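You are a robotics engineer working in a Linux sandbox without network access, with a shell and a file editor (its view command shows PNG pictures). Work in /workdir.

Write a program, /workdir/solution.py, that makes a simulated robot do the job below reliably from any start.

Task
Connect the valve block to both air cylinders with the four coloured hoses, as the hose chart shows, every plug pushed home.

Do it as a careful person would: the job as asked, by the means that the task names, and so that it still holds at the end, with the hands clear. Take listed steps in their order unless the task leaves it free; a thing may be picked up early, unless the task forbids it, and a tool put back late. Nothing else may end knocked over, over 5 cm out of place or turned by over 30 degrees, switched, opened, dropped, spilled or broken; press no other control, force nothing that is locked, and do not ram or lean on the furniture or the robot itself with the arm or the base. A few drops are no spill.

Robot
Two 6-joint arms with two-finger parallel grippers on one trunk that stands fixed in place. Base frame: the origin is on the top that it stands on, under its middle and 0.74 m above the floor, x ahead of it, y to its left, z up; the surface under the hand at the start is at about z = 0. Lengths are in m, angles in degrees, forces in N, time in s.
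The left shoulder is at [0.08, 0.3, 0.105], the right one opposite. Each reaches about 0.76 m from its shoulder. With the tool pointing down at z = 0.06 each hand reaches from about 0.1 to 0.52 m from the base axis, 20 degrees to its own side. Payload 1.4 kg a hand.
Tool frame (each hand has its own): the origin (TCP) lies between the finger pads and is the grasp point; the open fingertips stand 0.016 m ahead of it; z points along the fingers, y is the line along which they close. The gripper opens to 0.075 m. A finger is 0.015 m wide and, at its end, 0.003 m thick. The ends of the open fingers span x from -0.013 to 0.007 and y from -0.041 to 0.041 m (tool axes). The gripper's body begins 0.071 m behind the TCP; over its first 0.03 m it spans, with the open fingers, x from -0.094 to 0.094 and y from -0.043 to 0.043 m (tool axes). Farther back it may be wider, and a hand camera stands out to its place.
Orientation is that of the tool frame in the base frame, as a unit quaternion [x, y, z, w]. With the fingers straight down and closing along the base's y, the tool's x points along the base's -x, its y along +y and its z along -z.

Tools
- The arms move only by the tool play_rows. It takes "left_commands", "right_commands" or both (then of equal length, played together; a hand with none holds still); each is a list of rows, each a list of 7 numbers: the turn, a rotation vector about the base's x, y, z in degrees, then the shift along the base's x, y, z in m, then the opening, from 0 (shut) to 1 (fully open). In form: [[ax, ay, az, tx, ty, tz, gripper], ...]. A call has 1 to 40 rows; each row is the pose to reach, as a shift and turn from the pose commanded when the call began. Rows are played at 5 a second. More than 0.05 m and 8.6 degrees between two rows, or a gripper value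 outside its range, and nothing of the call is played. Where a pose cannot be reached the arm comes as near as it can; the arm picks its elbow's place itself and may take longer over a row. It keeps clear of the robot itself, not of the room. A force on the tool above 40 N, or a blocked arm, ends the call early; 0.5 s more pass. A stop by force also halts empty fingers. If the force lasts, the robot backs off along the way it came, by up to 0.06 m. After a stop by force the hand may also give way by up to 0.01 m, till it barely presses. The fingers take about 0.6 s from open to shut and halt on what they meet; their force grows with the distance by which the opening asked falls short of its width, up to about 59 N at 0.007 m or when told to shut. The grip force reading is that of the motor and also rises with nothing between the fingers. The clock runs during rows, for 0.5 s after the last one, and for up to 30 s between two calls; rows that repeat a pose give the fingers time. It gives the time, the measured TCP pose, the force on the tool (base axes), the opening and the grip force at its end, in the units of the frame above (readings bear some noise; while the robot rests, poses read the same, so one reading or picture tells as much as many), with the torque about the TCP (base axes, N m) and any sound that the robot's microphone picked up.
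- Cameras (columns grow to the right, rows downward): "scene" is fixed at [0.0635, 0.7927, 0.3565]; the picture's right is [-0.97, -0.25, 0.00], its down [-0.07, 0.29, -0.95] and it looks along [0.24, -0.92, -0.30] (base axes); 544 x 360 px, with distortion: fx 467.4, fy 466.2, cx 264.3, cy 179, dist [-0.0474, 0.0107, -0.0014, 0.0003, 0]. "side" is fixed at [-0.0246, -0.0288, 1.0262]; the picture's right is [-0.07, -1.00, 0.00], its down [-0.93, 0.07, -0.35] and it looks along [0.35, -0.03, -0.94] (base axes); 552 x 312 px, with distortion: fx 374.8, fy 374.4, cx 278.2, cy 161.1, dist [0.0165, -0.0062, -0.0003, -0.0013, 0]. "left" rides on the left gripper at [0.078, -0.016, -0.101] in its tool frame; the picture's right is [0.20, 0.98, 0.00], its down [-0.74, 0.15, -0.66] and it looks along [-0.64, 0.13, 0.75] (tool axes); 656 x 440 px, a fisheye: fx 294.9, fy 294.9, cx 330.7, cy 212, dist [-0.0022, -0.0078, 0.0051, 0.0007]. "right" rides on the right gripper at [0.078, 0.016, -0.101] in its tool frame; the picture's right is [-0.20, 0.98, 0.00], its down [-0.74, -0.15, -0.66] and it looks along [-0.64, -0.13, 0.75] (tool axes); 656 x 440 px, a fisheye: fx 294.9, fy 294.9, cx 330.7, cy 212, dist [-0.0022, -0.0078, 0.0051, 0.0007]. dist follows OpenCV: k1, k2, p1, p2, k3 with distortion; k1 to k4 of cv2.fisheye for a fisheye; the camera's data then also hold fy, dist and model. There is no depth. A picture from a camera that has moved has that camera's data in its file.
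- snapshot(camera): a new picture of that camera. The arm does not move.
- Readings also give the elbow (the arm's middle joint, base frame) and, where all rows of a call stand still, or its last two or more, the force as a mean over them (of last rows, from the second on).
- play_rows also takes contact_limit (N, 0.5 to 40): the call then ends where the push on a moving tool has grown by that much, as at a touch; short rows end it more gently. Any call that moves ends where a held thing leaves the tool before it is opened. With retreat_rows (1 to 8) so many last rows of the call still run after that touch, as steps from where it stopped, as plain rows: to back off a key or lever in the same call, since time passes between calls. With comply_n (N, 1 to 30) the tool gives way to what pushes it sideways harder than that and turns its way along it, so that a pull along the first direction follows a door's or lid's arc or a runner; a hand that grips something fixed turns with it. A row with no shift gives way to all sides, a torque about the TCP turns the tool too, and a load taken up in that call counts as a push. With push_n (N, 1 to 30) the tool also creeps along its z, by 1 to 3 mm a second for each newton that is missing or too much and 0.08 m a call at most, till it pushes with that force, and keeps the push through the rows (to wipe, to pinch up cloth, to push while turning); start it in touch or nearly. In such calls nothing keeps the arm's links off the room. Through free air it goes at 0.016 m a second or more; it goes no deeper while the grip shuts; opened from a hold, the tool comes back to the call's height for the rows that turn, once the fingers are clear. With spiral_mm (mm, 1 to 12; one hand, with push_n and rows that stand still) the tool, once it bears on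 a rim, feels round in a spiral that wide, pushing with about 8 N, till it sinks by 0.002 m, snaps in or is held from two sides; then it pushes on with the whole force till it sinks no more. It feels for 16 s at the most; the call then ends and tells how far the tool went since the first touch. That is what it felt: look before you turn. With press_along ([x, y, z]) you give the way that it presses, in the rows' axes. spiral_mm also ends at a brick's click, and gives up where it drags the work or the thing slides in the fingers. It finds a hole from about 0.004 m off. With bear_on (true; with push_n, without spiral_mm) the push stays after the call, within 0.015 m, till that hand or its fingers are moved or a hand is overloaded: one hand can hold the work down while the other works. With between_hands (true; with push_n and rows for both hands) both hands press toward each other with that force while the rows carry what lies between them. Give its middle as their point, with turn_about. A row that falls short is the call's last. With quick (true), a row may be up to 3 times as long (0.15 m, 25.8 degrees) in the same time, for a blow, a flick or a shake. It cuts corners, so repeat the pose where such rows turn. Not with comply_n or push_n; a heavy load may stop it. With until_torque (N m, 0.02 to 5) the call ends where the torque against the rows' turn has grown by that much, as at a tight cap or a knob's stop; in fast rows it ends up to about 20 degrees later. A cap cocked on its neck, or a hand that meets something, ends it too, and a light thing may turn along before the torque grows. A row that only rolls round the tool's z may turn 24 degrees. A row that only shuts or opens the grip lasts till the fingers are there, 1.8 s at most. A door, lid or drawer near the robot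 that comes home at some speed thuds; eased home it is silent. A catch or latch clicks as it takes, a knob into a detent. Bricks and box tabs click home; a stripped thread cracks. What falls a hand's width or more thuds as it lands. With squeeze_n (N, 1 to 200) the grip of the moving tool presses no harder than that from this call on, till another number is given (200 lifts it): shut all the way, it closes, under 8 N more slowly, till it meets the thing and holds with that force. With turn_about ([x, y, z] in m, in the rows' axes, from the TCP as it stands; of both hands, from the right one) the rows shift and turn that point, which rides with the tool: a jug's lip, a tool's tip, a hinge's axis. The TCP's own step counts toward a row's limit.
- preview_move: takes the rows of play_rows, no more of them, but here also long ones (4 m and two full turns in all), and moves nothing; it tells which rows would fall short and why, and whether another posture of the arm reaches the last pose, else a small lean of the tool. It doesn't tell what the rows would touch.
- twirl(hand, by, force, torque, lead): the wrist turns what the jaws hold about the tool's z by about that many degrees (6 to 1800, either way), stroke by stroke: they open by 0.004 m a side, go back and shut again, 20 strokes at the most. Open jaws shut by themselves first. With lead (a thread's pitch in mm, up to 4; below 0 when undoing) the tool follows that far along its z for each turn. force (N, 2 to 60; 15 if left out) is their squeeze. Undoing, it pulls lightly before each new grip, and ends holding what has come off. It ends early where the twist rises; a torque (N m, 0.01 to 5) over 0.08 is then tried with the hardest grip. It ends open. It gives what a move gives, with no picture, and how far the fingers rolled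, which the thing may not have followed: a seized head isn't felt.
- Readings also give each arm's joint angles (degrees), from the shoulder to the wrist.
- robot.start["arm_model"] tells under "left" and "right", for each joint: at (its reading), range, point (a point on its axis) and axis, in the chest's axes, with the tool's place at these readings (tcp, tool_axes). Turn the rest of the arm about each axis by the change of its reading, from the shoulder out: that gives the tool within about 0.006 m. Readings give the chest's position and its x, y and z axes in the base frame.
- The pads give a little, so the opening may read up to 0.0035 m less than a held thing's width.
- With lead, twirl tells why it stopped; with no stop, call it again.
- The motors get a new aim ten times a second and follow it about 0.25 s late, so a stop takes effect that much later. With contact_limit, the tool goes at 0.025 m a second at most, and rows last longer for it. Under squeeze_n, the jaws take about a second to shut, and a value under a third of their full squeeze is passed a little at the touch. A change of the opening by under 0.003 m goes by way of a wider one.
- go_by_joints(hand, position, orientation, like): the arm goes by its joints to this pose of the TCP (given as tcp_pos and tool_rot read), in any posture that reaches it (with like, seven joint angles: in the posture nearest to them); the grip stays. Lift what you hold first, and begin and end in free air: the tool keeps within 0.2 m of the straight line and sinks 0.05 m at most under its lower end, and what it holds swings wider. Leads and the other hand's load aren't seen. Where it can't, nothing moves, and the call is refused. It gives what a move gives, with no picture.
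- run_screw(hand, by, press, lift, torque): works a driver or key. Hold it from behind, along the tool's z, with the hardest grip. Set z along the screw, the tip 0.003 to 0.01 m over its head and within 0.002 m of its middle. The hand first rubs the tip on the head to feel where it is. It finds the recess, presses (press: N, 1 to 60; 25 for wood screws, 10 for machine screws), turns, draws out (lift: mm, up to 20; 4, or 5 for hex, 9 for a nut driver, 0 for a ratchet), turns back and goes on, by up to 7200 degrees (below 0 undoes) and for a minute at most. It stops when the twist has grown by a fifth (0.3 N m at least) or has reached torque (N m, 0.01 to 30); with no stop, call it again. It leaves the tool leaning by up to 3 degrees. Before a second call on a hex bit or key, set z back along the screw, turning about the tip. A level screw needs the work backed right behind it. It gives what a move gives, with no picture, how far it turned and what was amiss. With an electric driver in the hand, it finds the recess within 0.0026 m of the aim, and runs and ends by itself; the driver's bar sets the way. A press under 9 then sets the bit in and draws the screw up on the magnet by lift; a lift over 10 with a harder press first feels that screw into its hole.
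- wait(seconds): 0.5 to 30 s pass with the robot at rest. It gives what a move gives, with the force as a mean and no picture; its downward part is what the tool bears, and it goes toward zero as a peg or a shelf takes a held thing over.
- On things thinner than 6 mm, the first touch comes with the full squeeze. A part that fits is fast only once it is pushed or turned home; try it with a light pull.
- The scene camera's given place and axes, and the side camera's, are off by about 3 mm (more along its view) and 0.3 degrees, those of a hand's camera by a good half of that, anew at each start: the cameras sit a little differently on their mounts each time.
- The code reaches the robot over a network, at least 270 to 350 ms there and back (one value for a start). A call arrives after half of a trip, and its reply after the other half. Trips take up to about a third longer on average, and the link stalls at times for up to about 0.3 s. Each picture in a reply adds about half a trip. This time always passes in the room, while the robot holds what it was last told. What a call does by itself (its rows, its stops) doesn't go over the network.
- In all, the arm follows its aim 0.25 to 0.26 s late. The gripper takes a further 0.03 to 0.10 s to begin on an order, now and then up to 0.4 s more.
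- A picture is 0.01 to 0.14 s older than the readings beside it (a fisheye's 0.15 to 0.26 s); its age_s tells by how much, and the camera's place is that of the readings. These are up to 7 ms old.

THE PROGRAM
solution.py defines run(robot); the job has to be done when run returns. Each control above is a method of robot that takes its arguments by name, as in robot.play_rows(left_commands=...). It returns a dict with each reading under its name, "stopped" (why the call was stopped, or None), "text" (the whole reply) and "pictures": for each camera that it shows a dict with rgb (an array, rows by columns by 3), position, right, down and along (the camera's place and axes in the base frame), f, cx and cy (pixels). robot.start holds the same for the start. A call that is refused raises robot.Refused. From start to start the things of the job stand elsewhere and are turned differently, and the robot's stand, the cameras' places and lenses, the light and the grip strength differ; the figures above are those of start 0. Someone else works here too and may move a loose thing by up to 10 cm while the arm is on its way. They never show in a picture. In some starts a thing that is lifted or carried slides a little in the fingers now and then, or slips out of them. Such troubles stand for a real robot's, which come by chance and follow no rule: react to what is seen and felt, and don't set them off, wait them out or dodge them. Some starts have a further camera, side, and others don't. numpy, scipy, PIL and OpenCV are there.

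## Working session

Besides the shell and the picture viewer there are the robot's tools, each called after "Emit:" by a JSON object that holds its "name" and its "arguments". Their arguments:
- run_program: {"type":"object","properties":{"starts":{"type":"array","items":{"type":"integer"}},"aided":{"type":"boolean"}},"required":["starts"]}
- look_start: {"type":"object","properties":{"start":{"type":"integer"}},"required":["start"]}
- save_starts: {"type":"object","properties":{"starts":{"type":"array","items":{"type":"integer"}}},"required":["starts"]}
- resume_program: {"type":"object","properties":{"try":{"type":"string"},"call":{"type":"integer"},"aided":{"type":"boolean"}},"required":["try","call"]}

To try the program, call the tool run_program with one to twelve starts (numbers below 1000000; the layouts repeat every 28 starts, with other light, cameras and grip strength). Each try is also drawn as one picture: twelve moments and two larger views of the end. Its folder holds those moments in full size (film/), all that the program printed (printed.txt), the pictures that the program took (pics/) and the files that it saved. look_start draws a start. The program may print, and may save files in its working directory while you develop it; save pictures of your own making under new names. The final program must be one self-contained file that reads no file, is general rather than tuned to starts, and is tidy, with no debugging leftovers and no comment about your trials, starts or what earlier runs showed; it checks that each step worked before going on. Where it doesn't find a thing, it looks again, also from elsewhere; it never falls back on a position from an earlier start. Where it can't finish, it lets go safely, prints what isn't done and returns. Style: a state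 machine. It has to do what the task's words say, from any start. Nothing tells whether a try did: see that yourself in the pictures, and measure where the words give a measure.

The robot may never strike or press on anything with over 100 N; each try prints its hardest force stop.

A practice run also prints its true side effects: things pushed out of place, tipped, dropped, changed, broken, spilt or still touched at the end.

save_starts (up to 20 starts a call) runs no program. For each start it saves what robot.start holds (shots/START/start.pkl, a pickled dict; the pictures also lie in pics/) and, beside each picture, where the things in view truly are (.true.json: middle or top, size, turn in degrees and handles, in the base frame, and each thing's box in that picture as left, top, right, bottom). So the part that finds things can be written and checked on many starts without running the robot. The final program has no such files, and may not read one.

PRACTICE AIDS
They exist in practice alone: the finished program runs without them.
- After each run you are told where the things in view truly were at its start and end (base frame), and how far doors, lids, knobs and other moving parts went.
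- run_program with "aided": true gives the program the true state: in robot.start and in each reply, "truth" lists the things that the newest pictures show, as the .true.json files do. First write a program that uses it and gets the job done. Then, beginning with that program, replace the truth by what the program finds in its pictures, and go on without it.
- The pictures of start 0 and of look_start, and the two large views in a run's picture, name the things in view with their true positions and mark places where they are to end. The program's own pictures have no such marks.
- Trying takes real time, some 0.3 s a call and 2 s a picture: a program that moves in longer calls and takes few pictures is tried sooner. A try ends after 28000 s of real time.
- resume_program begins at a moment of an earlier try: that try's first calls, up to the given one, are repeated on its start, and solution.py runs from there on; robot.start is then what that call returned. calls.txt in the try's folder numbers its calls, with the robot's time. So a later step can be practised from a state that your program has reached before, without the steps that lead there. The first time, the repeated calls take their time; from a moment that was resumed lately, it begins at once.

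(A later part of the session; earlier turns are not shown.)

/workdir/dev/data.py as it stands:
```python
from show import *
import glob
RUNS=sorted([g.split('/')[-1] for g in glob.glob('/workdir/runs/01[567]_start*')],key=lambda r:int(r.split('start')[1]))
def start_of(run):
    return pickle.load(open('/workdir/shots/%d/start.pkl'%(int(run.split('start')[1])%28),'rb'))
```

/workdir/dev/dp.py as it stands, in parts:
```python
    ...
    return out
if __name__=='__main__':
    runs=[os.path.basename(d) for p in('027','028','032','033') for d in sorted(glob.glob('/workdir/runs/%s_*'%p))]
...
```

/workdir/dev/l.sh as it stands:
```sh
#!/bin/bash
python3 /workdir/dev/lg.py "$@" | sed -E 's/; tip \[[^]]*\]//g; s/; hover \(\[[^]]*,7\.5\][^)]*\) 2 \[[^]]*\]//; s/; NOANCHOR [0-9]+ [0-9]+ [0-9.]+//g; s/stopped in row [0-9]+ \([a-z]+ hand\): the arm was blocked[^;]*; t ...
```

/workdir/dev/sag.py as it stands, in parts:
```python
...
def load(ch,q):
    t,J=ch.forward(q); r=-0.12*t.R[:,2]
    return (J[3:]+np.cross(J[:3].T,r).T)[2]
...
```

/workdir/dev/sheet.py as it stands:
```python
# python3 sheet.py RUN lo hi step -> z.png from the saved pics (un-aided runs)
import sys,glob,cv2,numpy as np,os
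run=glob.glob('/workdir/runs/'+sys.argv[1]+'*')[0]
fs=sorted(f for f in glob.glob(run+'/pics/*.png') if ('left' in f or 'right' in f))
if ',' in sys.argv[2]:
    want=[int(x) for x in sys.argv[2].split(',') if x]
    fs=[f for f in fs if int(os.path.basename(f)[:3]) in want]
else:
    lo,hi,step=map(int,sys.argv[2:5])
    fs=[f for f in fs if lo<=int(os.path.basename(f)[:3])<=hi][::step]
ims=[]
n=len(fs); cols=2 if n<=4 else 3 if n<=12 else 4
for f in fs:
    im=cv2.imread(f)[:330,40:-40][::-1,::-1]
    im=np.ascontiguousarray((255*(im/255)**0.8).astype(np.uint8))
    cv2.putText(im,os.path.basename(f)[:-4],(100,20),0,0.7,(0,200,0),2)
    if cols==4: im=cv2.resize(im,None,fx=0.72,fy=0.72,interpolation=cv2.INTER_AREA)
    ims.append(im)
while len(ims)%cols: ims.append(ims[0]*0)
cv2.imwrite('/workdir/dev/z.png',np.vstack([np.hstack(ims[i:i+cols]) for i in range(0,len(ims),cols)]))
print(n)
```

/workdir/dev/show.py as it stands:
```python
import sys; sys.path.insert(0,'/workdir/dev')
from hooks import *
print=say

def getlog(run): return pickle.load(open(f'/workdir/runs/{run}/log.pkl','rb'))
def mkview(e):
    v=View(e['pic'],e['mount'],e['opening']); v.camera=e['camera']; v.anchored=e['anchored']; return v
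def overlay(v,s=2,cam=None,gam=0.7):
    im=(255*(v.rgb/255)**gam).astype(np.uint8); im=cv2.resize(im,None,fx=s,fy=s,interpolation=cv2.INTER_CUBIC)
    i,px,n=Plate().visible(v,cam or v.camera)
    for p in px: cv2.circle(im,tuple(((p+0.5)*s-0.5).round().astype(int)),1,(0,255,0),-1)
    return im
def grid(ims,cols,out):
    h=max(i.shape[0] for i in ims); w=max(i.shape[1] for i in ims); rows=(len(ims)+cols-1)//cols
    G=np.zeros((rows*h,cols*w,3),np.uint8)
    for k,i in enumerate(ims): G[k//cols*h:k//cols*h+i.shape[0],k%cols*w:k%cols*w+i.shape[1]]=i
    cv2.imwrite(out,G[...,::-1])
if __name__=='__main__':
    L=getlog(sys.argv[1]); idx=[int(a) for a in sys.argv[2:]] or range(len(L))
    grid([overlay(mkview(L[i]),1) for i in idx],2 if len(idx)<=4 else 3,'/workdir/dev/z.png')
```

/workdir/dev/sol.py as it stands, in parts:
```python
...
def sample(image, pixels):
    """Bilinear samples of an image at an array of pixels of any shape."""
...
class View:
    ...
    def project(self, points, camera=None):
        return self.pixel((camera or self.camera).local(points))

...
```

```bash
cd /workdir; cat src/e_arm.py
```

```text
# ---------------------------------------------------------------- arms

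class Calibration:
    """Kalman filter over the plate's place and the errors of each arm's joints and hand."""

    PARTS = ("offset", "slack", "sag", "play", "hand")
    PLAY = np.array([0.08, 0.1, 0.12, 0.25, 0.2, 0.2]) * DEG

    def __init__(self):
        mean, spread = np.zeros((2, len(self.PARTS), 6))
        mean[1:3] = np.radians([[-0.08, 0, 0, 0, 0, 0], [0, -2, -1, -1.5, 0, 0]])
        spread[:3] = np.radians([[0.8, 0.6, 0.5, 3, 3, 3], [0.08] + [0.12] * 5, [0, 1.3, 1.5, 4, 4, 0]])
        spread[3:] = self.PLAY, [0.2 * DEG] * 3 + [0.001] * 3
        self.state = np.r_[np.zeros(4), mean.ravel(), mean.ravel()]
        self.covariance = np.diag(np.r_[0.04, 0.04, 0.003, 6 * DEG, spread.ravel(), spread.ravel()] ** 2)

    def part(self, side, name):
        first = 4 + 6 * (len(self.PARTS) * SIDES.index(side) + self.PARTS.index(name))
        return slice(first, first + 6)

    def plate(self, state=None):
        state = self.state if state is None else state
        return Pose(turn(Z * state[3]), state[:3])

    def place_plate(self, pose):
        self.state[:4] = *pose.p[:2], 0.0, np.arctan2(pose.R[1, 0], pose.R[0, 0])

    def joint_error(self, arm, q, state=None):
        state = self.state if state is None else state
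        offset, slack, sag, play = (state[self.part(arm.side, name)] for name in self.PARTS[:4])
        return offset + slack * arm.way + sag * arm.chain.torques(q, Z, -0.12 * Z) + play

    def hand(self, arm, state=None):
        state = self.state if state is None else state
        return IDENTITY.moved(state[self.part(arm.side, "hand")])

    def tool(self, arm, q, state=None):
        true_q = q + self.joint_error(arm, q, state)
        return self.plate(state).inverse() @ arm.chain.forward(true_q)[0] @ self.hand(arm, state)

    def predict(self, arm):
        """The camera's pose, its slopes against the state, and its covariance."""
        camera = arm.tool @ arm.mount
        G = np.zeros((6, len(self.state)))
        for k in np.r_[:4, self.part(arm.side, "offset").start:self.part(arm.side, "hand").stop]:
            state = self.state.copy()
            state[k] += 1e-5
            G[:, k] = (self.tool(arm, arm.q, state) @ arm.mount).step_from(camera) / 1e-5
        noise = np.diag([0.05 * DEG] * 3 + [0.0002] * 3) ** 2
        return camera, G, G @ self.covariance @ G.T + noise

    def correct(self, arm, fit):
        before = self.state.copy()
        for _ in range(2):
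            camera, G, covariance = self.predict(arm)
            gain = self.covariance @ G.T @ np.linalg.inv(covariance)
            self.state = before + gain @ (fit.camera.step_from(camera) + G @ (self.state - before))
        self.covariance -= gain @ (covariance - np.linalg.inv(fit.info)) @ gain.T

    def loosen(self, side, travel):
        """The play that the last picture showed fades as the joints move on."""
        play = self.part(side, "play")
        keep = np.ones(len(self.state))
        keep[play] = np.exp(-np.abs(travel) / (12 * DEG))
        self.state *= keep
        self.covariance *= np.outer(keep, keep)
        self.covariance[play, play] += np.diag((1 - keep[play] ** 2) * self.PLAY ** 2)


class Friction:
    """Per joint, the lead of the command over the joint: bias + band * way of the last motion."""

    MOST_ERROR = 1.3 * DEG

    def __init__(self):
        self.state = np.c_[np.zeros(6), [0.25, 0.75, 0.7, 0.7, 0.6, 0.4]] * DEG
        self.covariance = np.tile(np.diag([0.3 * DEG, 0.3 * DEG]) ** 2, (6, 1, 1))

    def lead(self, way):
        return self.state[:, 0] + self.state[:, 1] * way

    def learn(self, lead, way, moved):
        if np.abs(lead - self.lead(way)).max() > self.MOST_ERROR:
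            return
        self.covariance += np.diag([0.05 * DEG, 0.02 * DEG]) ** 2
        for j in np.flatnonzero(moved & (np.abs(way) > 0.99)):
            h = np.array([1.0, way[j]])
            gain = self.covariance[j] @ h / (h @ self.covariance[j] @ h + (0.06 * DEG) ** 2)
            self.state[j] += gain * (lead[j] - h @ self.state[j])
            self.covariance[j] -= np.outer(gain, h @ self.covariance[j])


class OutOfReach(Exception):
    """The arm can't get to a pose."""


def eased(count):
    """Shares of a way, one a row, that start and end slowly."""
    shares = np.arange(1, count + 1) / count
    return shares ** 2 * (3 - 2 * shares)


class Arm:
    def __init__(self, robot, side, calibration):
        self.robot, self.side, self.calibration = robot, side, calibration
        self.chain = Chain(robot.start, side)
        self.q, self.stopped, self.snapped = self.chain.home, False, False
        self.read(robot.start)
        picture = robot.start["pictures"][side]
        self.mount = measured_mount(View(picture, self.read_tool.inverse() @ camera_pose(picture), self.opening))
        self.command, self.adrift = self.read_tool, False
        self.aim = self.opening
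        self.way = np.zeros(6)
        self.friction = Friction()

    def read(self, reply):
        turned = Rotation.from_quat(reply[self.side + "_tool_rot"]).as_matrix()
        self.read_tool = Pose(turned, reply[self.side + "_tcp_pos"])
        seed = np.radians(reply[self.side + "_joint angles"])[self.chain.used]
        q = self.chain.solve(self.read_tool, seed)
        self.q = seed if q is None else q
        self.opening = reply[self.side + "_gripper_width"]
        self.snapped |= "snap" in reply.get("text", "")
        self.reply = reply

    @property
    def tool(self):
        return self.calibration.tool(self, self.q)

    def joints(self, tool, seed=None):
        """The joint readings that put the tool at this pose of the plate's frame, or None."""
        goal = self.calibration.plate() @ tool @ self.calibration.hand(self).inverse()
        q = self.chain.solve(goal, self.q if seed is None else seed)
        if q is None:
            return None
        return q - self.calibration.joint_error(self, q - self.calibration.joint_error(self, q))

    def clearance(self, q):
        """By how much the fingers and the camera keep their distance from the robot's own feet."""
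        points = self.chain.forward(q)[0].apply([[0, 0, 0], [0.094, 0, -0.085]])
        if points[1, 2] > 0.2:
            return np.inf
        return (np.linalg.norm(points[:, None, :2] - FEET, axis=-1).min(1) - [0.15, 0.085]).min()

    def reaches(self, *tools, spare=0):
        """Whether the arm gets to these poses; plans ask for room to spare."""
        solutions = (self.joints(tool, self.chain.home) for tool in tools)
        return all(self.chain.margin(q) > (4 + 4 * spare) * DEG and self.clearance(q) > 0.006 + 0.007 * spare
                   for q in solutions)

    def line(self, goal, speed, start=None, seed=None):
        """Joint readings, one a row, that ease the tool along a straight line at this top speed."""
        start = start or self.tool
        step = goal.step_from(start)
        length = max(np.linalg.norm(step[3:]), 0.2 * np.linalg.norm(step[:3]))
        count = int(np.ceil(1.5 * length / (0.2 * speed))) + 1
        path, q = [], self.q if seed is None else seed
        for share in eased(count):
            q = self.joints(start.moved(step * share), q)
            if self.chain.margin(q) < 2 * DEG:
                raise OutOfReach
            path.append(q)
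        return path

    def play(self, path, opening=None, push=None, rest=1, free=True, **options):
        """Takes the joints through these readings, leading each one by its friction."""
        if opening is not None:
            self.aim = opening
        before, last, poses = self.q, self.q, [self.command]
        for k, q in enumerate(path):
            self.way = np.clip(self.way + (q - last) / (0.03 * DEG), -1, 1)
            commanded = q + self.friction.lead(self.way) + (0 if push is None else push[k])
            commanded = np.clip(commanded, *(self.chain.range + [DEG, -DEG]).T)
            step = self.chain.forward(commanded)[0].step_from(poses[-1])
            count = 1 + int(max(np.linalg.norm(step[:3]) / (8.4 * DEG), np.linalg.norm(step[3:]) / 0.049))
            poses += [poses[-1].moved(step * (n + 1) / count) for n in range(count)]
            last = q
        poses = poses[1:] + poses[-1:] * rest
        while poses:
            part, poses = poses[:40], poses[40:]
            steps = [pose.step_from(self.command) for pose in part]
            rows = [[*np.degrees(s[:3]).tolist(), *s[3:].tolist(), min(1.0, self.aim / FULL_OPENING)] for s in steps]
            try:
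                self.read(self.robot.play_rows(**{self.side + "_commands": rows}, **options))
            except self.robot.Refused:
                self.stopped = True
                break
            self.command = part[-1]
            self.stopped = bool(self.reply["stopped"]) or "out of reach" in self.reply["text"]
            if self.stopped:
                self.command, self.adrift = self.read_tool, True
                break
        self.calibration.loosen(self.side, self.q - before)
        if path and free and not (self.stopped or self.adrift):
            self.friction.learn(commanded - self.q, self.way, np.abs(self.q - before) > 0.08 * DEG)

    def swing(self, goal, opening=None):
        """Goes to these joint readings in an arch through free air.

        A stop leaves the commanded pose known only roughly; where a free swing ends tells it again.
        """
        if self.chain.margin(goal) < 2 * DEG:
            raise OutOfReach
        distance = np.linalg.norm(self.chain.forward(goal)[0].p - self.read_tool.p)
        count = int(max(distance, 0.25 * np.abs(goal - self.q).max()) / 0.016) + 3
        arch = -np.eye(6)[1] * min(0.4 * distance, 5 * DEG)
        self.play([self.q + (goal - self.q) * s + arch * 4 * s * (1 - s) for s in eased(count)], opening)
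        if self.stopped:
            raise OutOfReach
        miss = self.read_tool.step_from(self.chain.forward(goal)[0])
        if self.adrift or np.linalg.norm(miss[:3]) > 2 * DEG or np.linalg.norm(miss[3:]) > 0.012:
            self.command, self.adrift = self.chain.forward(self.q + self.friction.lead(self.way))[0], False

    def swing_to(self, tool, opening):
        self.swing(self.joints(tool, self.chain.home), opening)

    def rise(self, z):
        """Takes the hand straight up to this height, or else by the shoulder alone."""
        if self.tool.p[2] > z - 0.01:
            return
        try:
            self.move(self.tool.shifted(-X * 0.005).at_height(z), free=False)
        except OutOfReach:
            step = np.eye(6)[1] * (z - self.tool.p[2]) / self.chain.forward(self.q)[1][5, 1]
            self.play([self.q + step * share for share in eased(8)], free=False)

    def route(self, goals, speed):
        path, start = [], self.tool
        for goal in goals:
            path += self.line(goal, speed, start, path[-1] if path else None)
            start = goal
        return path

    def move(self, *goals, speed=0.1, **options):
        self.play(self.route(goals, speed), **options)

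    def settle(self, goal, tolerance, tries=3):
        """Steps toward a near pose until the tool is there to within a tolerance for each axis."""
        for _ in range(tries):
            if (np.abs(self.tool.p - goal.p) < tolerance).all():
                break
            self.move(goal, speed=0.03)

    def press(self, tools, point, forces, **options):
        """Aims at poses while the soft joints are wound up to exert forces at a point, one of each a row."""
        path, to_base = [self.joints(tool) for tool in tools], self.calibration.plate().R
        if any(q is None for q in path):
            raise OutOfReach
        leads = [self.chain.torques(q, to_base @ force, point) / STIFFNESS for q, force in zip(path, forces)]
        self.play(path, push=leads, free=False, comply_n=30, **options)

    def grip(self, opening):
        self.play([], opening, rest=4)

    def snapshot(self):
        picture = self.robot.snapshot(camera=self.side)["pictures"][self.side]
        return View(picture, self.mount, self.opening)
```

```bash
cd /workdir/dev; cat > top.py <<'EOF'
# top-down mosaics of the survey views of each layout
from data import *
S=pickle.load(open('set.pkl','rb'))
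def mosaic(L,step=0.0012):
    G=np.stack(np.meshgrid(np.arange(0.05,-0.37,-step),np.arange(0.36,-0.36,-step),0.003,indexing='ij'),-1)[:,:,0].astype(np.float32)
    im=np.zeros(G.shape,np.float32); best=np.zeros(G.shape[:2],np.float32)
    for e in L:
        v=mkview(e); px=v.project(G); d=np.linalg.norm(v.camera.p-G,axis=-1); s=(sample(v.free,px)>0.5)*np.maximum(0.7-d,0)
        c=sample(v.rgb,px); c=c/np.median(c[s>0.3],0)*150 if (s>0.3).sum()>100 else c
        m=s>best; im[m]=c[m]; best[m]=s[m]
    return np.ascontiguousarray(np.clip(im,0,255).astype(np.uint8))
if __name__=='__main__':
    ims=[]
    for k in map(int,sys.argv[1:]):
        L=[e for e in S if int(e['run'].split('start')[1])%28==k and e['tag'] in('survey','find')]
        im=mosaic(L) if L else np.zeros((350,600,3),np.uint8); cv2.putText(im,str(k),(5,30),0,1,(0,255,0),2); ims.append(im)
    grid(ims,3,'z.png')
EOF
python3 top.py 0 1 2 3 4 5 6 7 8 9 10 11 12 13 14; cp z.png z1.png; python3 top.py 15 16 17 18 19 20 21 22 23 24 25 26 27
```

```text
(no output)
```

View /workdir/dev/z1.png

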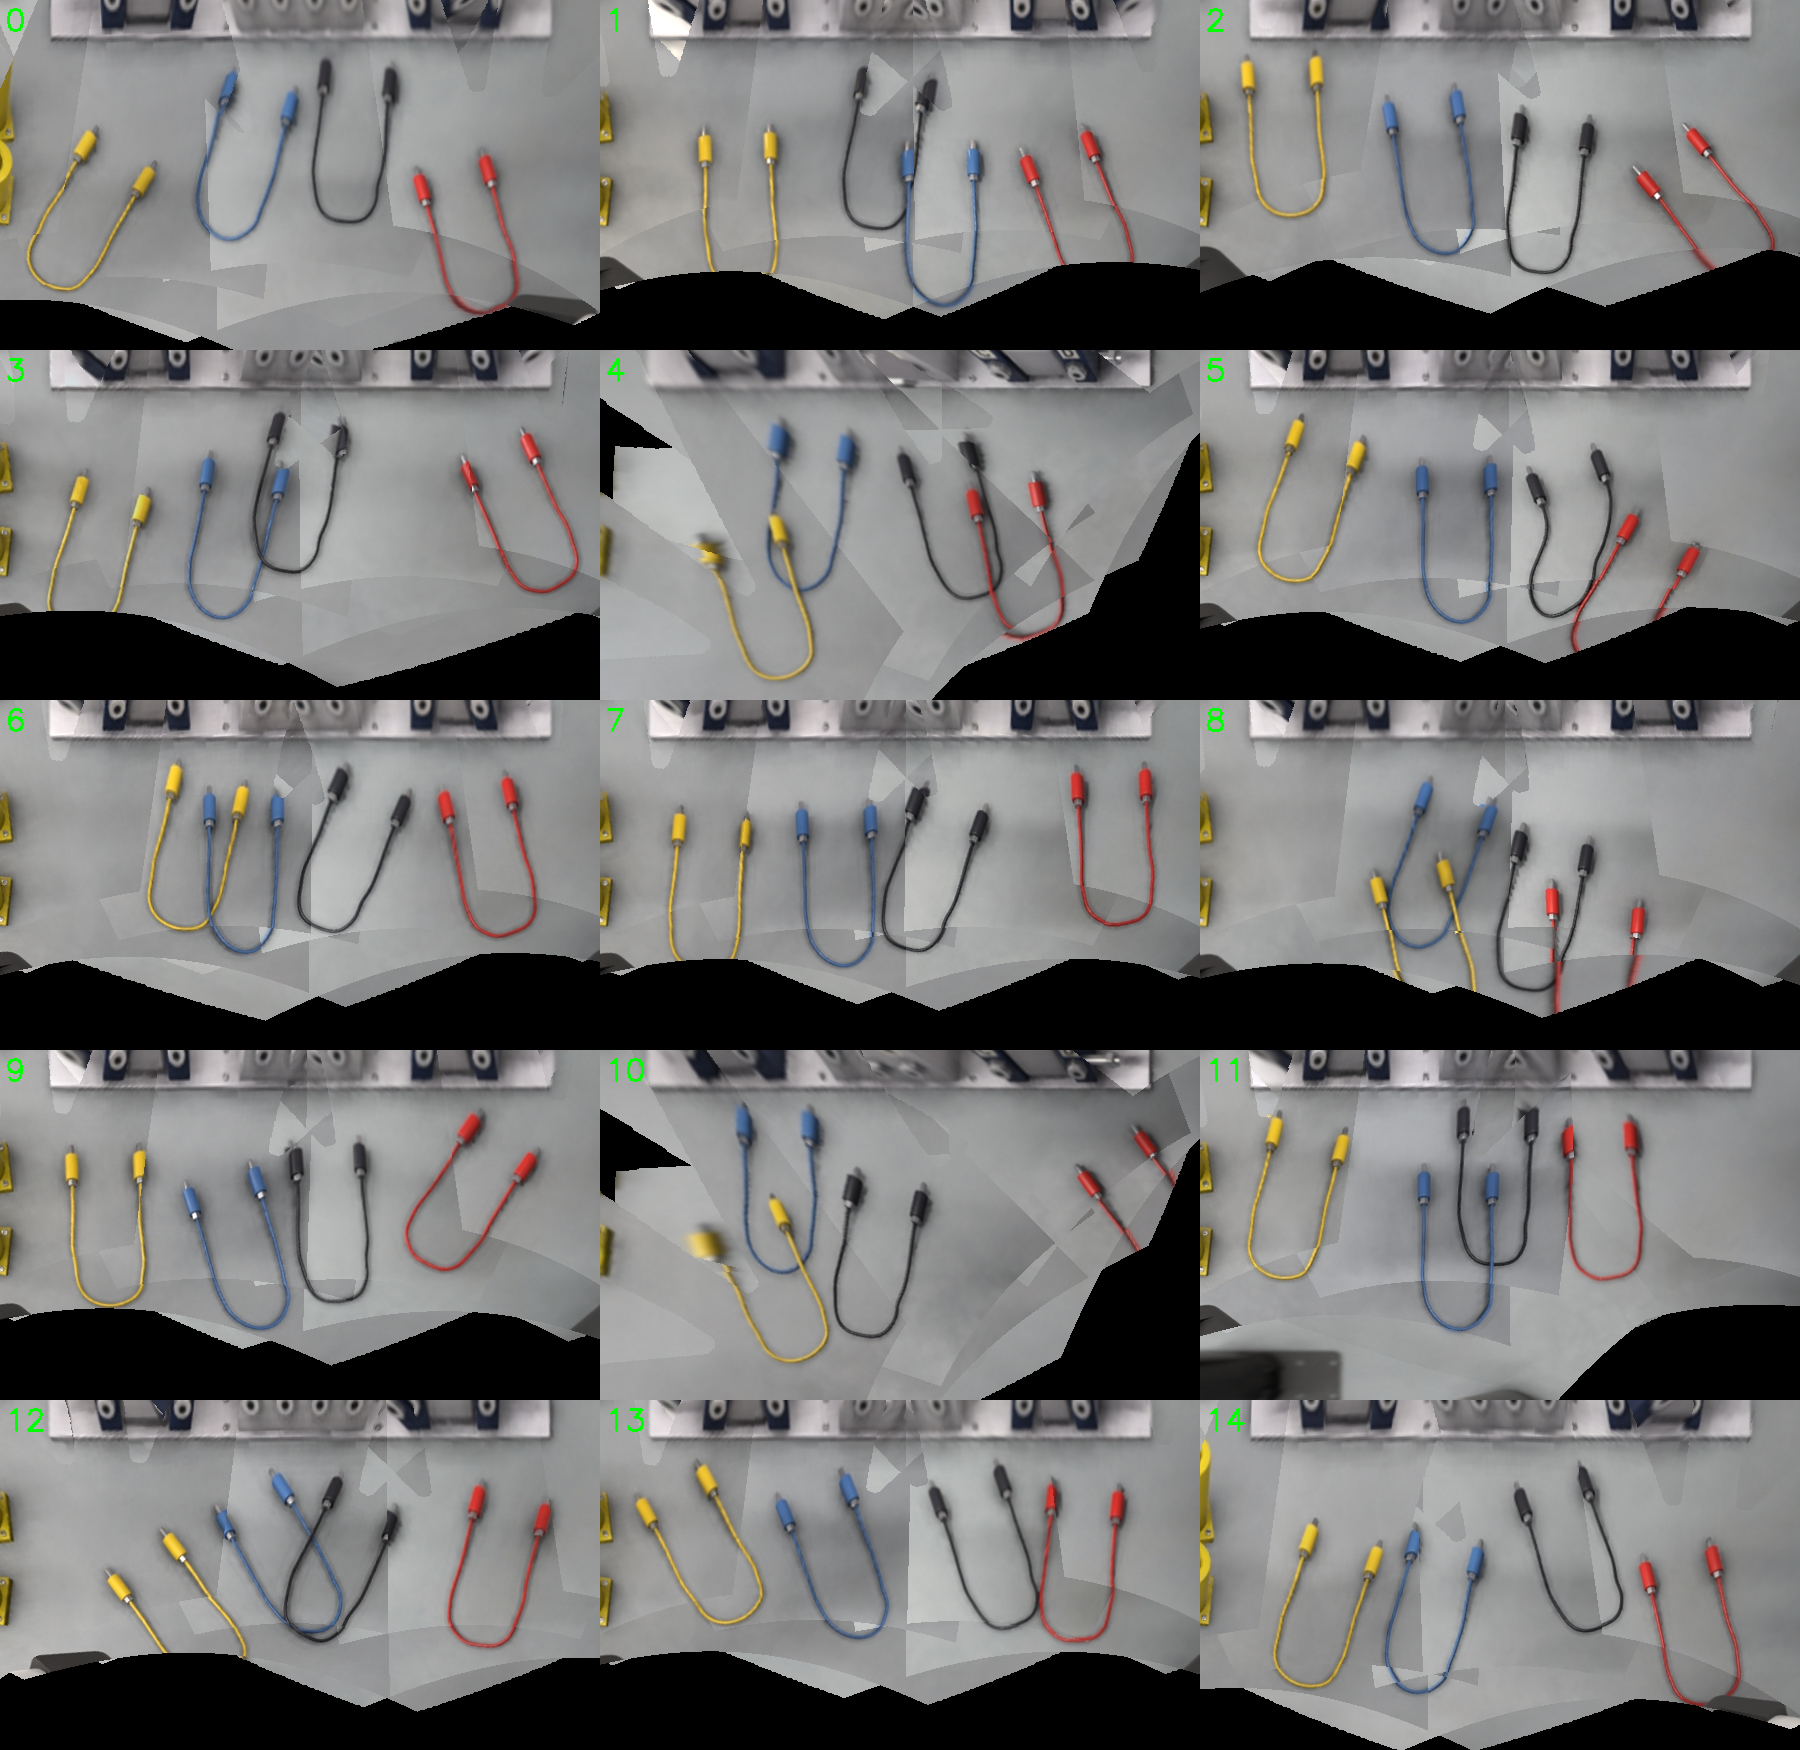

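View /workdir/dev/z.png

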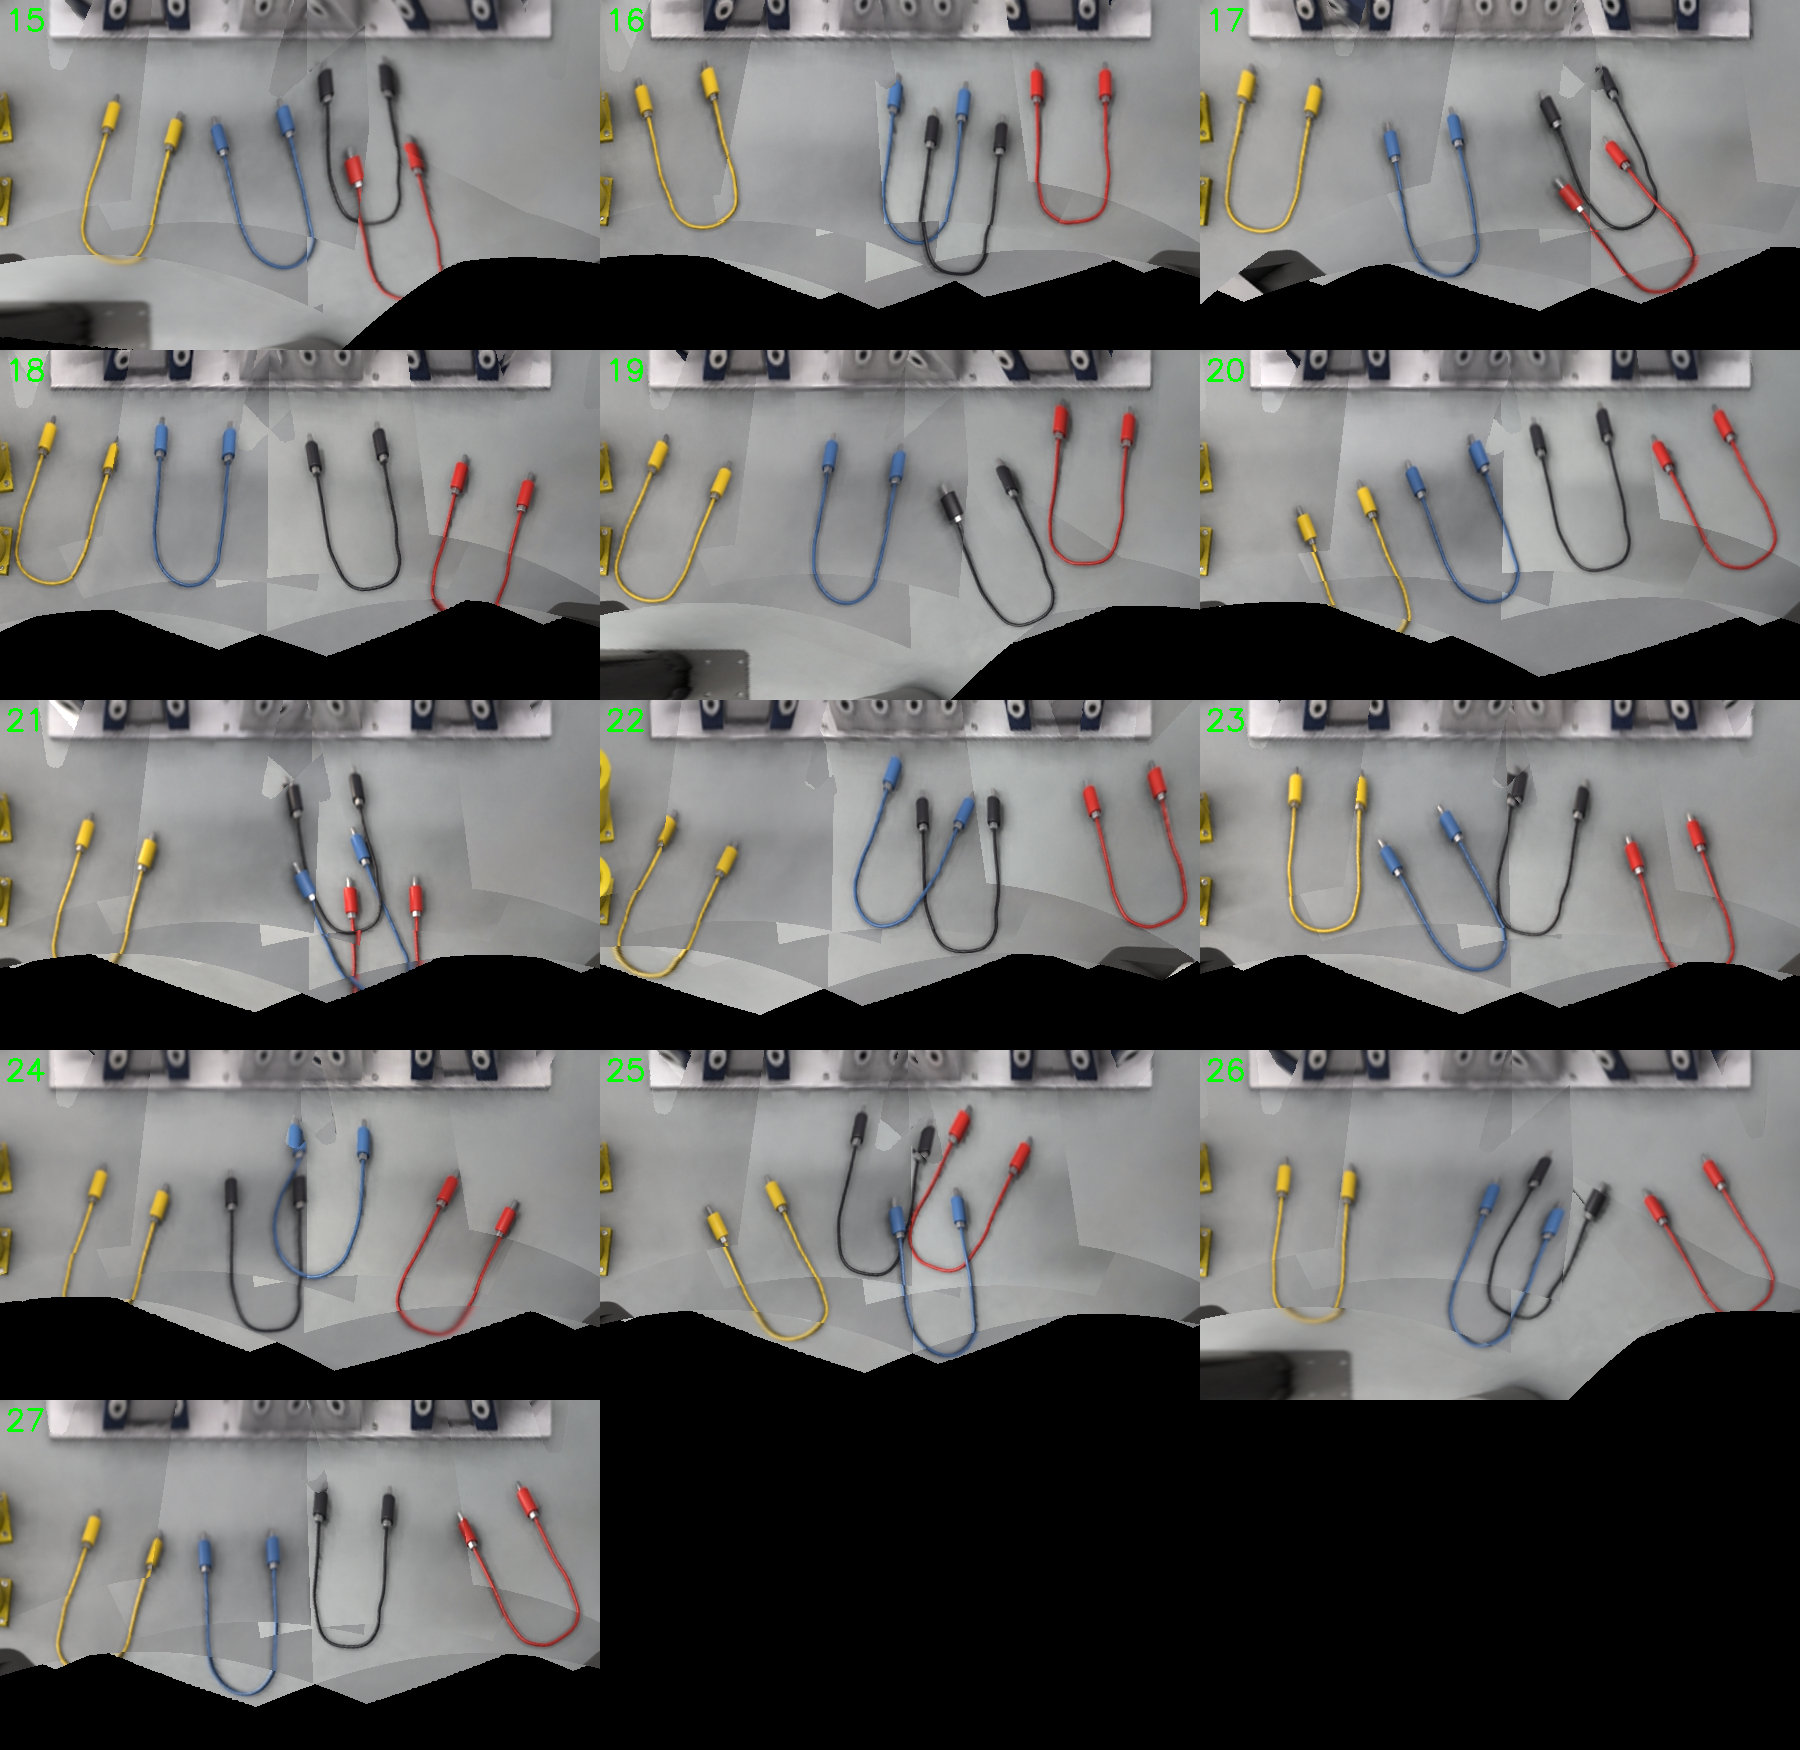

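```bash
cd /workdir/dev; ls ../runs/035_start2022/pics | grep png | awk -F_ '$1>395' | tr '\n' ' '; sed -n 395,475p ../runs/035_start2022/calls.txt | awk '{printf "%s:%s%s ",$1,$2,substr($4,1,1)}'; python3 sheet.py 035_start2022 404 416 1; cp z.png z1.png;  python3 sheet.py 035_start2022 462 474 1
```

```text
396_left.png 398_left.png 401_right.png 403_right.png 408_right.png 412_right.png 418_right.png 420_right.png 423_left.png 426_left.png 428_left.png 430_left.png 432_left.png 434_left.png 436_left.png 438_left.png 441_left.png 444_left.png 447_right.png 449_right.png 451_right.png 453_right.png 455_right.png 457_right.png 459_right.png 464_right.png 467_right.png 474_right.png 476_right.png 479_left.png 481_left.png 484_left.png 486_left.png 488_left.png 491_right.png 493_right.png 495_right.png 497_right.png 499_right.png 501_right.png 505_left.png 507_left.png 509_left.png 511_left.png 513_left.png 516_right.png 518_right.png 520_right.png 522_right.png 525_right.png 527_right.png 529_right.png 532_left.png 534_left.png 536_left.png 538_left.png 540_left.png 542_left.png 545_right.png 395:916.4s 396:921.0p 397:921.3s 398:926.7p 399:927.0s 400:933.2p 401:933.6s 402:938.0p 403:938.4s 404:947.1p 405:947.4s 406:950.4p 407:950.7s 408:953.4p 409:955.2p 410:957.1p 411:957.4s 412:959.9p 413:961.7p 414:962.1s 415:965.1p 416:967.9p 417:970.8p 418:972.6p 419:975.4p 420:980.4p 421:980.8s 422:985.4p 423:985.8s 424:992.3p 425:996.2p 426:996.6s 427:1001.4p 428:1001.7s 429:1007.3p 430:1007.6s 431:1014.1p 432:1014.5s 433:1018.9p 434:1019.3s 435:1026.0p 436:1029.1p 437:1029.4s 438:1035.7p 439:1036.0s 440:1040.6p 441:1040.9s 442:1047.2p 443:1047.5s 444:1053.1p 445:1053.5s 446:1058.0p 447:1058.3s 448:1064.8p 449:1068.7p 450:1069.0s 451:1073.7p 452:1074.1s 453:1079.7p 454:1080.0s 455:1086.5p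 456:1086.8s 457:1091.3p 458:1091.6s 459:1098.2p 460:1101.1p 461:1101.5s 462:1107.6p 463:1108.0s 464:1112.5p 465:1112.8s 466:1118.9p 467:1119.3s 468:1122.8p 469:1123.1s 470:1126.7p 471:1127.1s 472:1130.8p 473:1131.2s 474:1139.1p 475:1144.5p 2
3
```

View /workdir/dev/z1.png

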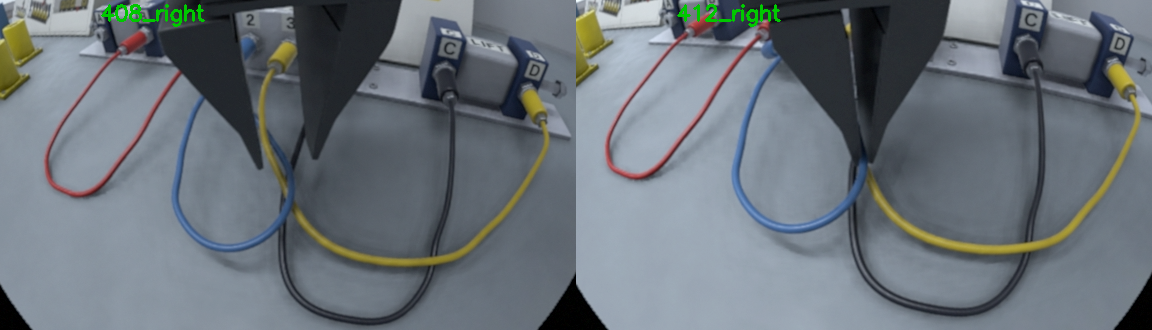

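Emit:
{"name": "save_starts", "arguments": {"starts": [2022]}}

```text
shots/2022: start.pkl, pics/000_scene.true.json, pics/000_right.true.json, pics/000_left.true.json, pics/000_side.true.json
```

```bash
cd /workdir/dev; W=170 bash l.sh 034_start174 028_start62 034_start189 028_start77 028_start71
```

```text
== 034_start174
start
right red(-80,-173,11|0.89) 22/6/0 -> ([-160,-200],0) L5
right bla(-63,-44,-17|0.51) 22/6/0 -> 4 L11
right bla(-83,-127,-18|0.86) 22/6/0 -> C L21
left yel(-79,73,-14|0.93) 22/6/0 -> ([-120,-110],0) L33; down [-2.0,1.0,-0.5]
left yel(-65,139,35|0.96) 22/6/0 -> 3 L39; free fit 0.76 0.88 [-0.9,-0.4,0.0,-0.1,-0.2,3.5]; ## 141 316.7 stopped in row 9 (left hand): the held thing left the tool; th; 
left yel(-84,128,32|0.97) 17/6/0 -> 3 L45; free fit 0.69 0.83 [-0.9,-0.3,0.0,-0.1,-0.2,3.3]
right yel(-117,-114,-35|0.87) 22/6/0 -> D L55
left blu(-100,55,42|0.91) 22/6/0 -> A L64; hover None; EXC hover Lost
left blu(-85,10,31|1.00) 22/6/0 -> 2 L67
right red(-159,-201,18|1.00) 6/6/0 -> ([-170,20],0) L75
left red(-169,22,25|0.89) 22/6/0 -> B L81
left red(-179,-85,-85|1.00) 22/6/0 -> 1 L92; down [-0.8,0.9,4.0]; first fit 0.99 [3.2,0.2,14.5] 3.5
left blu(-134,-65,-20|0.61) 10/0/0 -> ([-130,230],-20) L112; hover ([-138.9,-56.9,21.1] -20.00 0.51) 2 [-4.0,-4.0,0.0]; down [-0.7,0.3,-2.2]; grip 1.5; held back [19.3,-2
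left blu*(-70,41,89|0.70) 8/45/1 -> ([-170,230],40) L121; hover ([-72.7,36.6,17.1] 82.87 0.84) 2 [-3.7,-3.6,0.0]; down [0.8,-2.1,2.3]; grip 0.2; EXC grasp Lost
right blu(-88,31,126|0.72) 17/6/0 -> ([-190,180],40) L126; hover ([-99.6,35.2,7.5] 107.09 0.55) 1 [0.0,0.0,0.0]; changed True; EXC hover Lost
right blu*(-99,35,107|0.55) 10/42/0 -> ([-200,170],40) L128; hover ([-95.4,37.0,7.5] 120.96 0.48) 1 [0.0,0.0,0.0]; down [2.8,1.6,3.3]; grip 0.0; EXC grasp Lost
right blu(-92,32,120|0.61) 10/-8/0 -> ([-230,130],40) L134; held back [12.2,-19.8,-4.3]; EXC lay_down Lost
right blu(-200,98,98|0.79) 22/6/0 -> ([-120,120],0) L140
left blu(-126,114,26|0.65) 22/6/0 -> A L146; free fit 0.45 0.70 [3.3,0.2,0.6,0.1,0.6,-0.2]
== 028_start62
start
right red(-80,-173,12|0.78) 22/6/0 -> ([-160,-200],0) L5
left bla(-131,554,176|0.60) 8/0/1 -> ([-220,-60],0) L11; changed False; EXC hover Lost
left bla(-130,557,-89|0.68) 8/45/1 -> ([-170,-60],0) L14; hover ([-137.2,554.8,23.6] -86.42 0.95) 2 [5.3,0.8,0.0]; down [-1.2,-1.1,4.6]; grip 0.0; EXC grasp Lost
left bla(-108,549,-19|0.60) 22/10/0 -> 4 L19; hover None; EXC hover Lost
left bla(-107,551,-16|0.55) 20/55/0 -> ([-140,-70],0) L24; hover ([-144.1,559.9,15.7] -88.49 0.64) 2 [0.9,-0.6,0.0]; changed False; EXC hover Lost
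left bla(-136,558,-88|0.64) 8/0/1 -> ([-230,-50],0) L26; hover ([-140.1,555.9,18.4] -90.64 0.87) 2 [3.7,1.0,0.0]; down [-0.5,0.3,10.1]; EXC grasp Lost
left bla(-141,562,-90|0.87) 8/45/1 -> ([-170,-60],0) L29; hover ([-138.3,556.2,21.4] -90.88 0.91) 2 [4.7,0.1,0.0]; down [1.2,3.2,4.3]; grip 7.0; EXC grasp Lost
left bla(-107,550,-19|0.55) 10/42/0 -> ([-140,-50],0) L35; changed False; EXC hover Lost
left bla(-137,558,-87|0.62) 8/0/1 -> ([-230,-70],0) L38; down [-2.7,-1.5,20.0]; EXC grasp Lost
left bla(-141,562,-92|0.83) 8/45/1 -> ([-190,-50],0) L41; hover ([-138.3,556.4,21.2] -90.24 0.91) 2 [4.7,-0.1,0.0]; down [-6.1,-0.8,6.8]; EXC grasp Lost
left yel(-78,73,-16|0.98) 22/6/0 -> ([-170,60],0) L45
left yel(-69,149,-15|0.98) 22/6/0 -> ([-120,240],0) L51
left blu(-90,30,0|0.79) 22/6/0 -> 2 L57
left blu(-87,116,11|0.74) 22/6/0 -> A L65
left bla(-57,-46,-23|0.69) 22/6/0 -> 4 L73
right bla(-83,-127,-19|0.79) 22/6/0 -> C L83
left yel(-162,56,-38|1.00) 22/6/0 -> ([-140,20],0) L91
right red(-155,-190,28|0.96) 6/6/0 -> ([-180,-10],0) L97
left red(-178,-6,23|0.90) 22/6/0 -> B L103; push 14 16.0 False; ## 372 894.7 BLOCKED; slipped 13.5; EXC push_home Lost
left red(-176,-112,-86|0.93) 22/6/0 -> 1 L114
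left yel(-139,21,-21|1.00) 22/6/0 -> ([-140,-30],0) L123
right yel(-146,187,46|1.00) 22/6/0 -> 3 L129; down [0.7,-2.1,1.8]
right yel(-142,-26,-18|0.97) 22/6/0 -> D L140
== 034_start189
start
right blu(-133,-73,19|0.91) 22/6/0 -> ([-140,-170],0) L5; down [-0.8,-0.0,3.8]
right red(-195,-109,-20|0.96) 22/6/0 -> ([-160,50],0) L11
right red(-187,-124,-36|1.00) 22/6/0 -> ([-220,-180],0) L19; down [-0.0,0.2,4.6]
right bla(-181,-58,40|0.87) 22/6/0 -> 4 L25
right bla(-65,-155,0|0.70) 22/6/0 -> C L35
left yel(-138,185,-17|0.77) 22/6/0 -> ([-190,160],0) L43
left red(-199,-8,26|1.00) 22/6/0 -> B L51; down [1.3,0.1,4.1]
left blu(-21,109,-4|0.89) 10/42/0 -> ([-110,20],0) L62; grip 1.2
left red(-159,-97,-72|0.83) 22/6/0 -> 1 L69; down [0.2,-1.2,4.9]; first fit 0.72 [2.1,0.5,15.4] 6.3; push 14 17.5 False; push 18 20.4 False; ## 274 634.7 stopped in row 4
left blu(-26,-16,-38|0.82) 22/6/0 -> ([-140,140],0) L85; changed True; EXC hover Lost
left blu*(-24,-18,-43|0.76) 10/42/0 -> ([-140,200],0) L87; down [0.7,-0.5,7.1]; EXC grasp Lost
left blu*(-24,-18,-43|0.76) 20/55/0 -> ([-110,200],0) L90; EXC hover OutOfReach
left blu*(-24,-18,-43|0.76) 10/42/0 -> ([-140,200],0) L93; hover ([-21.8,-21.8,7.5] -37.01 0.77) 1 [0.0,0.0,0.0]; down [-1.2,0.2,6.7]; EXC grasp Lost
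left blu*(-24,-18,-43|0.76) 20/55/0 -> ([-120,190],0) L97; grip 2.2
left blu(-108,167,-17|0.95) 22/6/0 -> A L104
left blu(-57,-54,-151|0.86) -15/-8/0 -> ([-150,20],0) L114; RESYNC False [-0. 2.7 -4.8 4.5 0.9 0.6]; hover None; EXC hover Lost
left blu*(-65,-48,-114|0.61) 10/42/0 -> ([-140,-20],0) L116; hover ([-63.8,-51.9,7.5] -123.82 0.45) 1 [0.0,0.0,0.0]; down [2.8,-0.3,9.0]; EXC grasp Lost
left blu*(-65,-48,-114|0.61) 20/55/0 -> ([-110,-30],0) L120; hover ([-69.5,-35.4,15.7] -133.14 0.48) 2 [-4.3,0.2,0.0]; down [2.5,-0.8,4.6]; grip 1.3; held back [-7.1,-9.4
right blu(-111,-4,-179|0.87) 8/0/1 -> ([-240,20],0) L126; held back [36.9,2.5,0.8]; EXC lay_down Lost
left blu(-187,25,-77|0.70) 22/6/0 -> 2 L132
left yel(-119,257,-10|0.88) 6/6/0 -> ([-140,200],0) L140
left yel(-194,144,-25|1.00) 17/6/0 -> ([-140,-90],0) L147
right yel(-168,133,52|0.99) 22/6/0 -> 3 L153; down [0.3,-0.5,2.3]; first fit 0.68 [-2.8,-0.2,14.0] 0.4
right yel(-130,-108,-49|1.00) 22/6/0 -> D L164; first fit 0.65 [-2.2,-0.3,10.0] 3.8; push 14 17.8 False; ## 605 1351.8 BLOCKED; slipped 13.4; EXC push_home Lost; RESYNC T
== 028_start77
start
right blu(-133,-74,19|0.94) 22/6/0 -> ([-140,-170],0) L5; down [0.2,0.1,3.8]
right red(-194,-118,-26|0.65) 10/-8/0 -> ([-220,-70],0) L19; down [-1.2,4.0,1.8]
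right bla(-82,-95,35|0.73) 22/6/0 -> C L25
right bla(-116,-27,34|0.64) 22/6/0 -> 4 L35
left yel(-140,184,-24|0.88) 17/6/0 -> ([-200,150],0) L43
left blu(-177,-4,30|1.00) 22/6/0 -> ([-140,110],0) L49
left blu(-130,-156,-47|0.94) 22/6/0 -> 2 L55; first fit 0.58 [4.1,0.0,10.6] 4.8; held 0.74 [5.6,1.0,0.7,-0.3,1.2,0.8]
left blu(-134,111,51|0.96) 22/6/0 -> A L74
right red(-214,-49,8|0.50) 10/-8/0 -> ([-250,120],0) L82; changed False; EXC hover Lost
right red(-211,-53,3|0.67) 10/-8/0 -> ([-160,90],0) L84; changed False; EXC hover Lost
right red(-197,-70,33|0.74) 22/6/0 -> ([-150,-100],0) L86; changed False; EXC hover Lost
right red(-197,-70,33|0.74) 10/42/0 -> ([-140,-100],0) L88; hover ([-215.6,-52.3,7.5] 2.47 0.69) 1 [0.0,0.0,0.0]; changed False; EXC hover Lost
left yel(-193,148,-34|0.87) 10/-8/0 -> ([-170,-20],0) L90; down [-0.3,0.1,2.1]
right yel(-171,186,40|0.99) 22/6/0 -> 3 L104; down [-0.9,-0.1,2.3]
left yel(-160,-75,-67|0.99) 22/6/0 -> ([-130,-150],0) L124
right yel(-123,-152,-30|0.98) 22/6/0 -> D L138
right red(-199,-64,37|0.82) 20/55/0 -> ([-130,-100],0) L146; changed False; EXC hover Lost
left red(-213,-49,5|0.70) 8/0/1 -> ([-140,150],40) L155; down [-2.2,-0.8,2.2]
left red(-132,157,27|0.90) 22/6/0 -> B L161
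left red(-171,-60,-81|0.96) 22/6/0 -> 1 L171
== 028_start71
start
left yel(-93,229,-16|0.99) 22/6/0 -> ([-140,220],0) L5
left yel(-117,150,-2|0.94) 22/6/0 -> ([-180,160],0) L11
left blu(-121,97,13|0.98) 22/6/0 -> A L17
left blu(-95,28,-52|0.84) 22/6/0 -> 2 L27
left red(-157,-62,12|0.99) 22/6/0 -> B L35
left red(-184,-87,-92|0.96) 22/6/0 -> 1 L45; down [-2.0,1.1,0.5]
left bla(-129,556,176|0.63) 8/0/1 -> ([-210,-40],0) L54; changed False; EXC hover Lost
left bla(-136,561,-88|0.64) 8/45/1 -> ([-170,-50],0) L56; hover ([-139.0,559.4,16.2] -89.98 0.91) 2 [3.1,2.5,0.0]; down [-4.5,-0.4,10.3]; EXC grasp Lost
left bla(-142,562,-89|0.91) 8/0/1 -> ([-210,-40],0) L60; hover None; EXC hover Lost
left bla(-142,562,-89|0.91) 8/45/1 -> ([-170,-50],0) L63; hover ([-141.8,562.3,7.5] -88.79 0.88) 1 [0.0,0.0,0.0]; down [-2.3,-2.8,18.7]; EXC grasp Lost
left bla(-142,562,-89|0.91) 8/0/1 -> ([-210,-40],0) L67; hover None; EXC hover Lost
left bla(-142,562,-89|0.91) 8/45/1 -> ([-170,-50],0) L70; hover ([-135.5,557.4,22.6] -89.83 0.59) 2 [-5.1,0.4,0.0]; down [-6.6,-1.3,6.9]; EXC grasp Lost
left bla(-141,562,-89|0.91) 8/0/1 -> ([-210,-40],0) L73; hover ([-135.3,564.5,7.5] -92.41 0.51) 1 [0.0,0.0,0.0]; down [-7.2,-0.5,18.4]; EXC grasp Lost
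left bla(-141,562,-89|0.91) 8/45/1 -> ([-170,-50],0) L77; hover ([-138.5,559.0,17.1] -89.02 0.91) 2 [3.1,-0.1,0.0]; down [-3.9,-0.0,9.6]; EXC grasp Lost
left bla(-138,562,-90|0.89) 8/0/1 -> ([-210,-40],0) L81; hover None; EXC hover Lost
left bla(-138,562,-90|0.89) 8/45/1 -> ([-170,-50],0) L84; hover ([-137.5,562.5,7.5] -95.20 0.93) 1 [0.0,0.0,0.0]; down [-9.8,-2.2,18.9]; EXC grasp Lost
left bla(-47,-105,-16|0.79) 22/6/0 -> ([-110,270],0) L88
left yel(-171,162,-1|0.94) 22/6/0 -> ([-140,-80],0) L99
right yel(-180,102,51|0.93) 22/6/0 -> 3 L105; down [-1.0,-1.0,4.3]
right yel(-130,-107,-37|1.00) 22/6/0 -> D L116
right bla(-74,20,39|0.82) 22/6/0 -> C L124; down [1.3,4.2,13.5]; EXC grasp Lost
right bla(-71,23,45|0.78) 17/6/0 -> C L127; down [2.7,1.5,5.5]; first fit 0.68 [-3.1,-0.0,17.7] -1.4
right bla(-232,67,123|0.89) 22/6/0 -> 4 L137; down [-0.2,0.1,4.2]; first fit 0.85 [-1.0,-0.9,15.3] 4.0; push 14 10.6 False; rock 10.6 False; pull -22.6; push 14 10.6 Fals
right bla(-149,-42,59|0.85) 22/6/0 -> 4 L151
```

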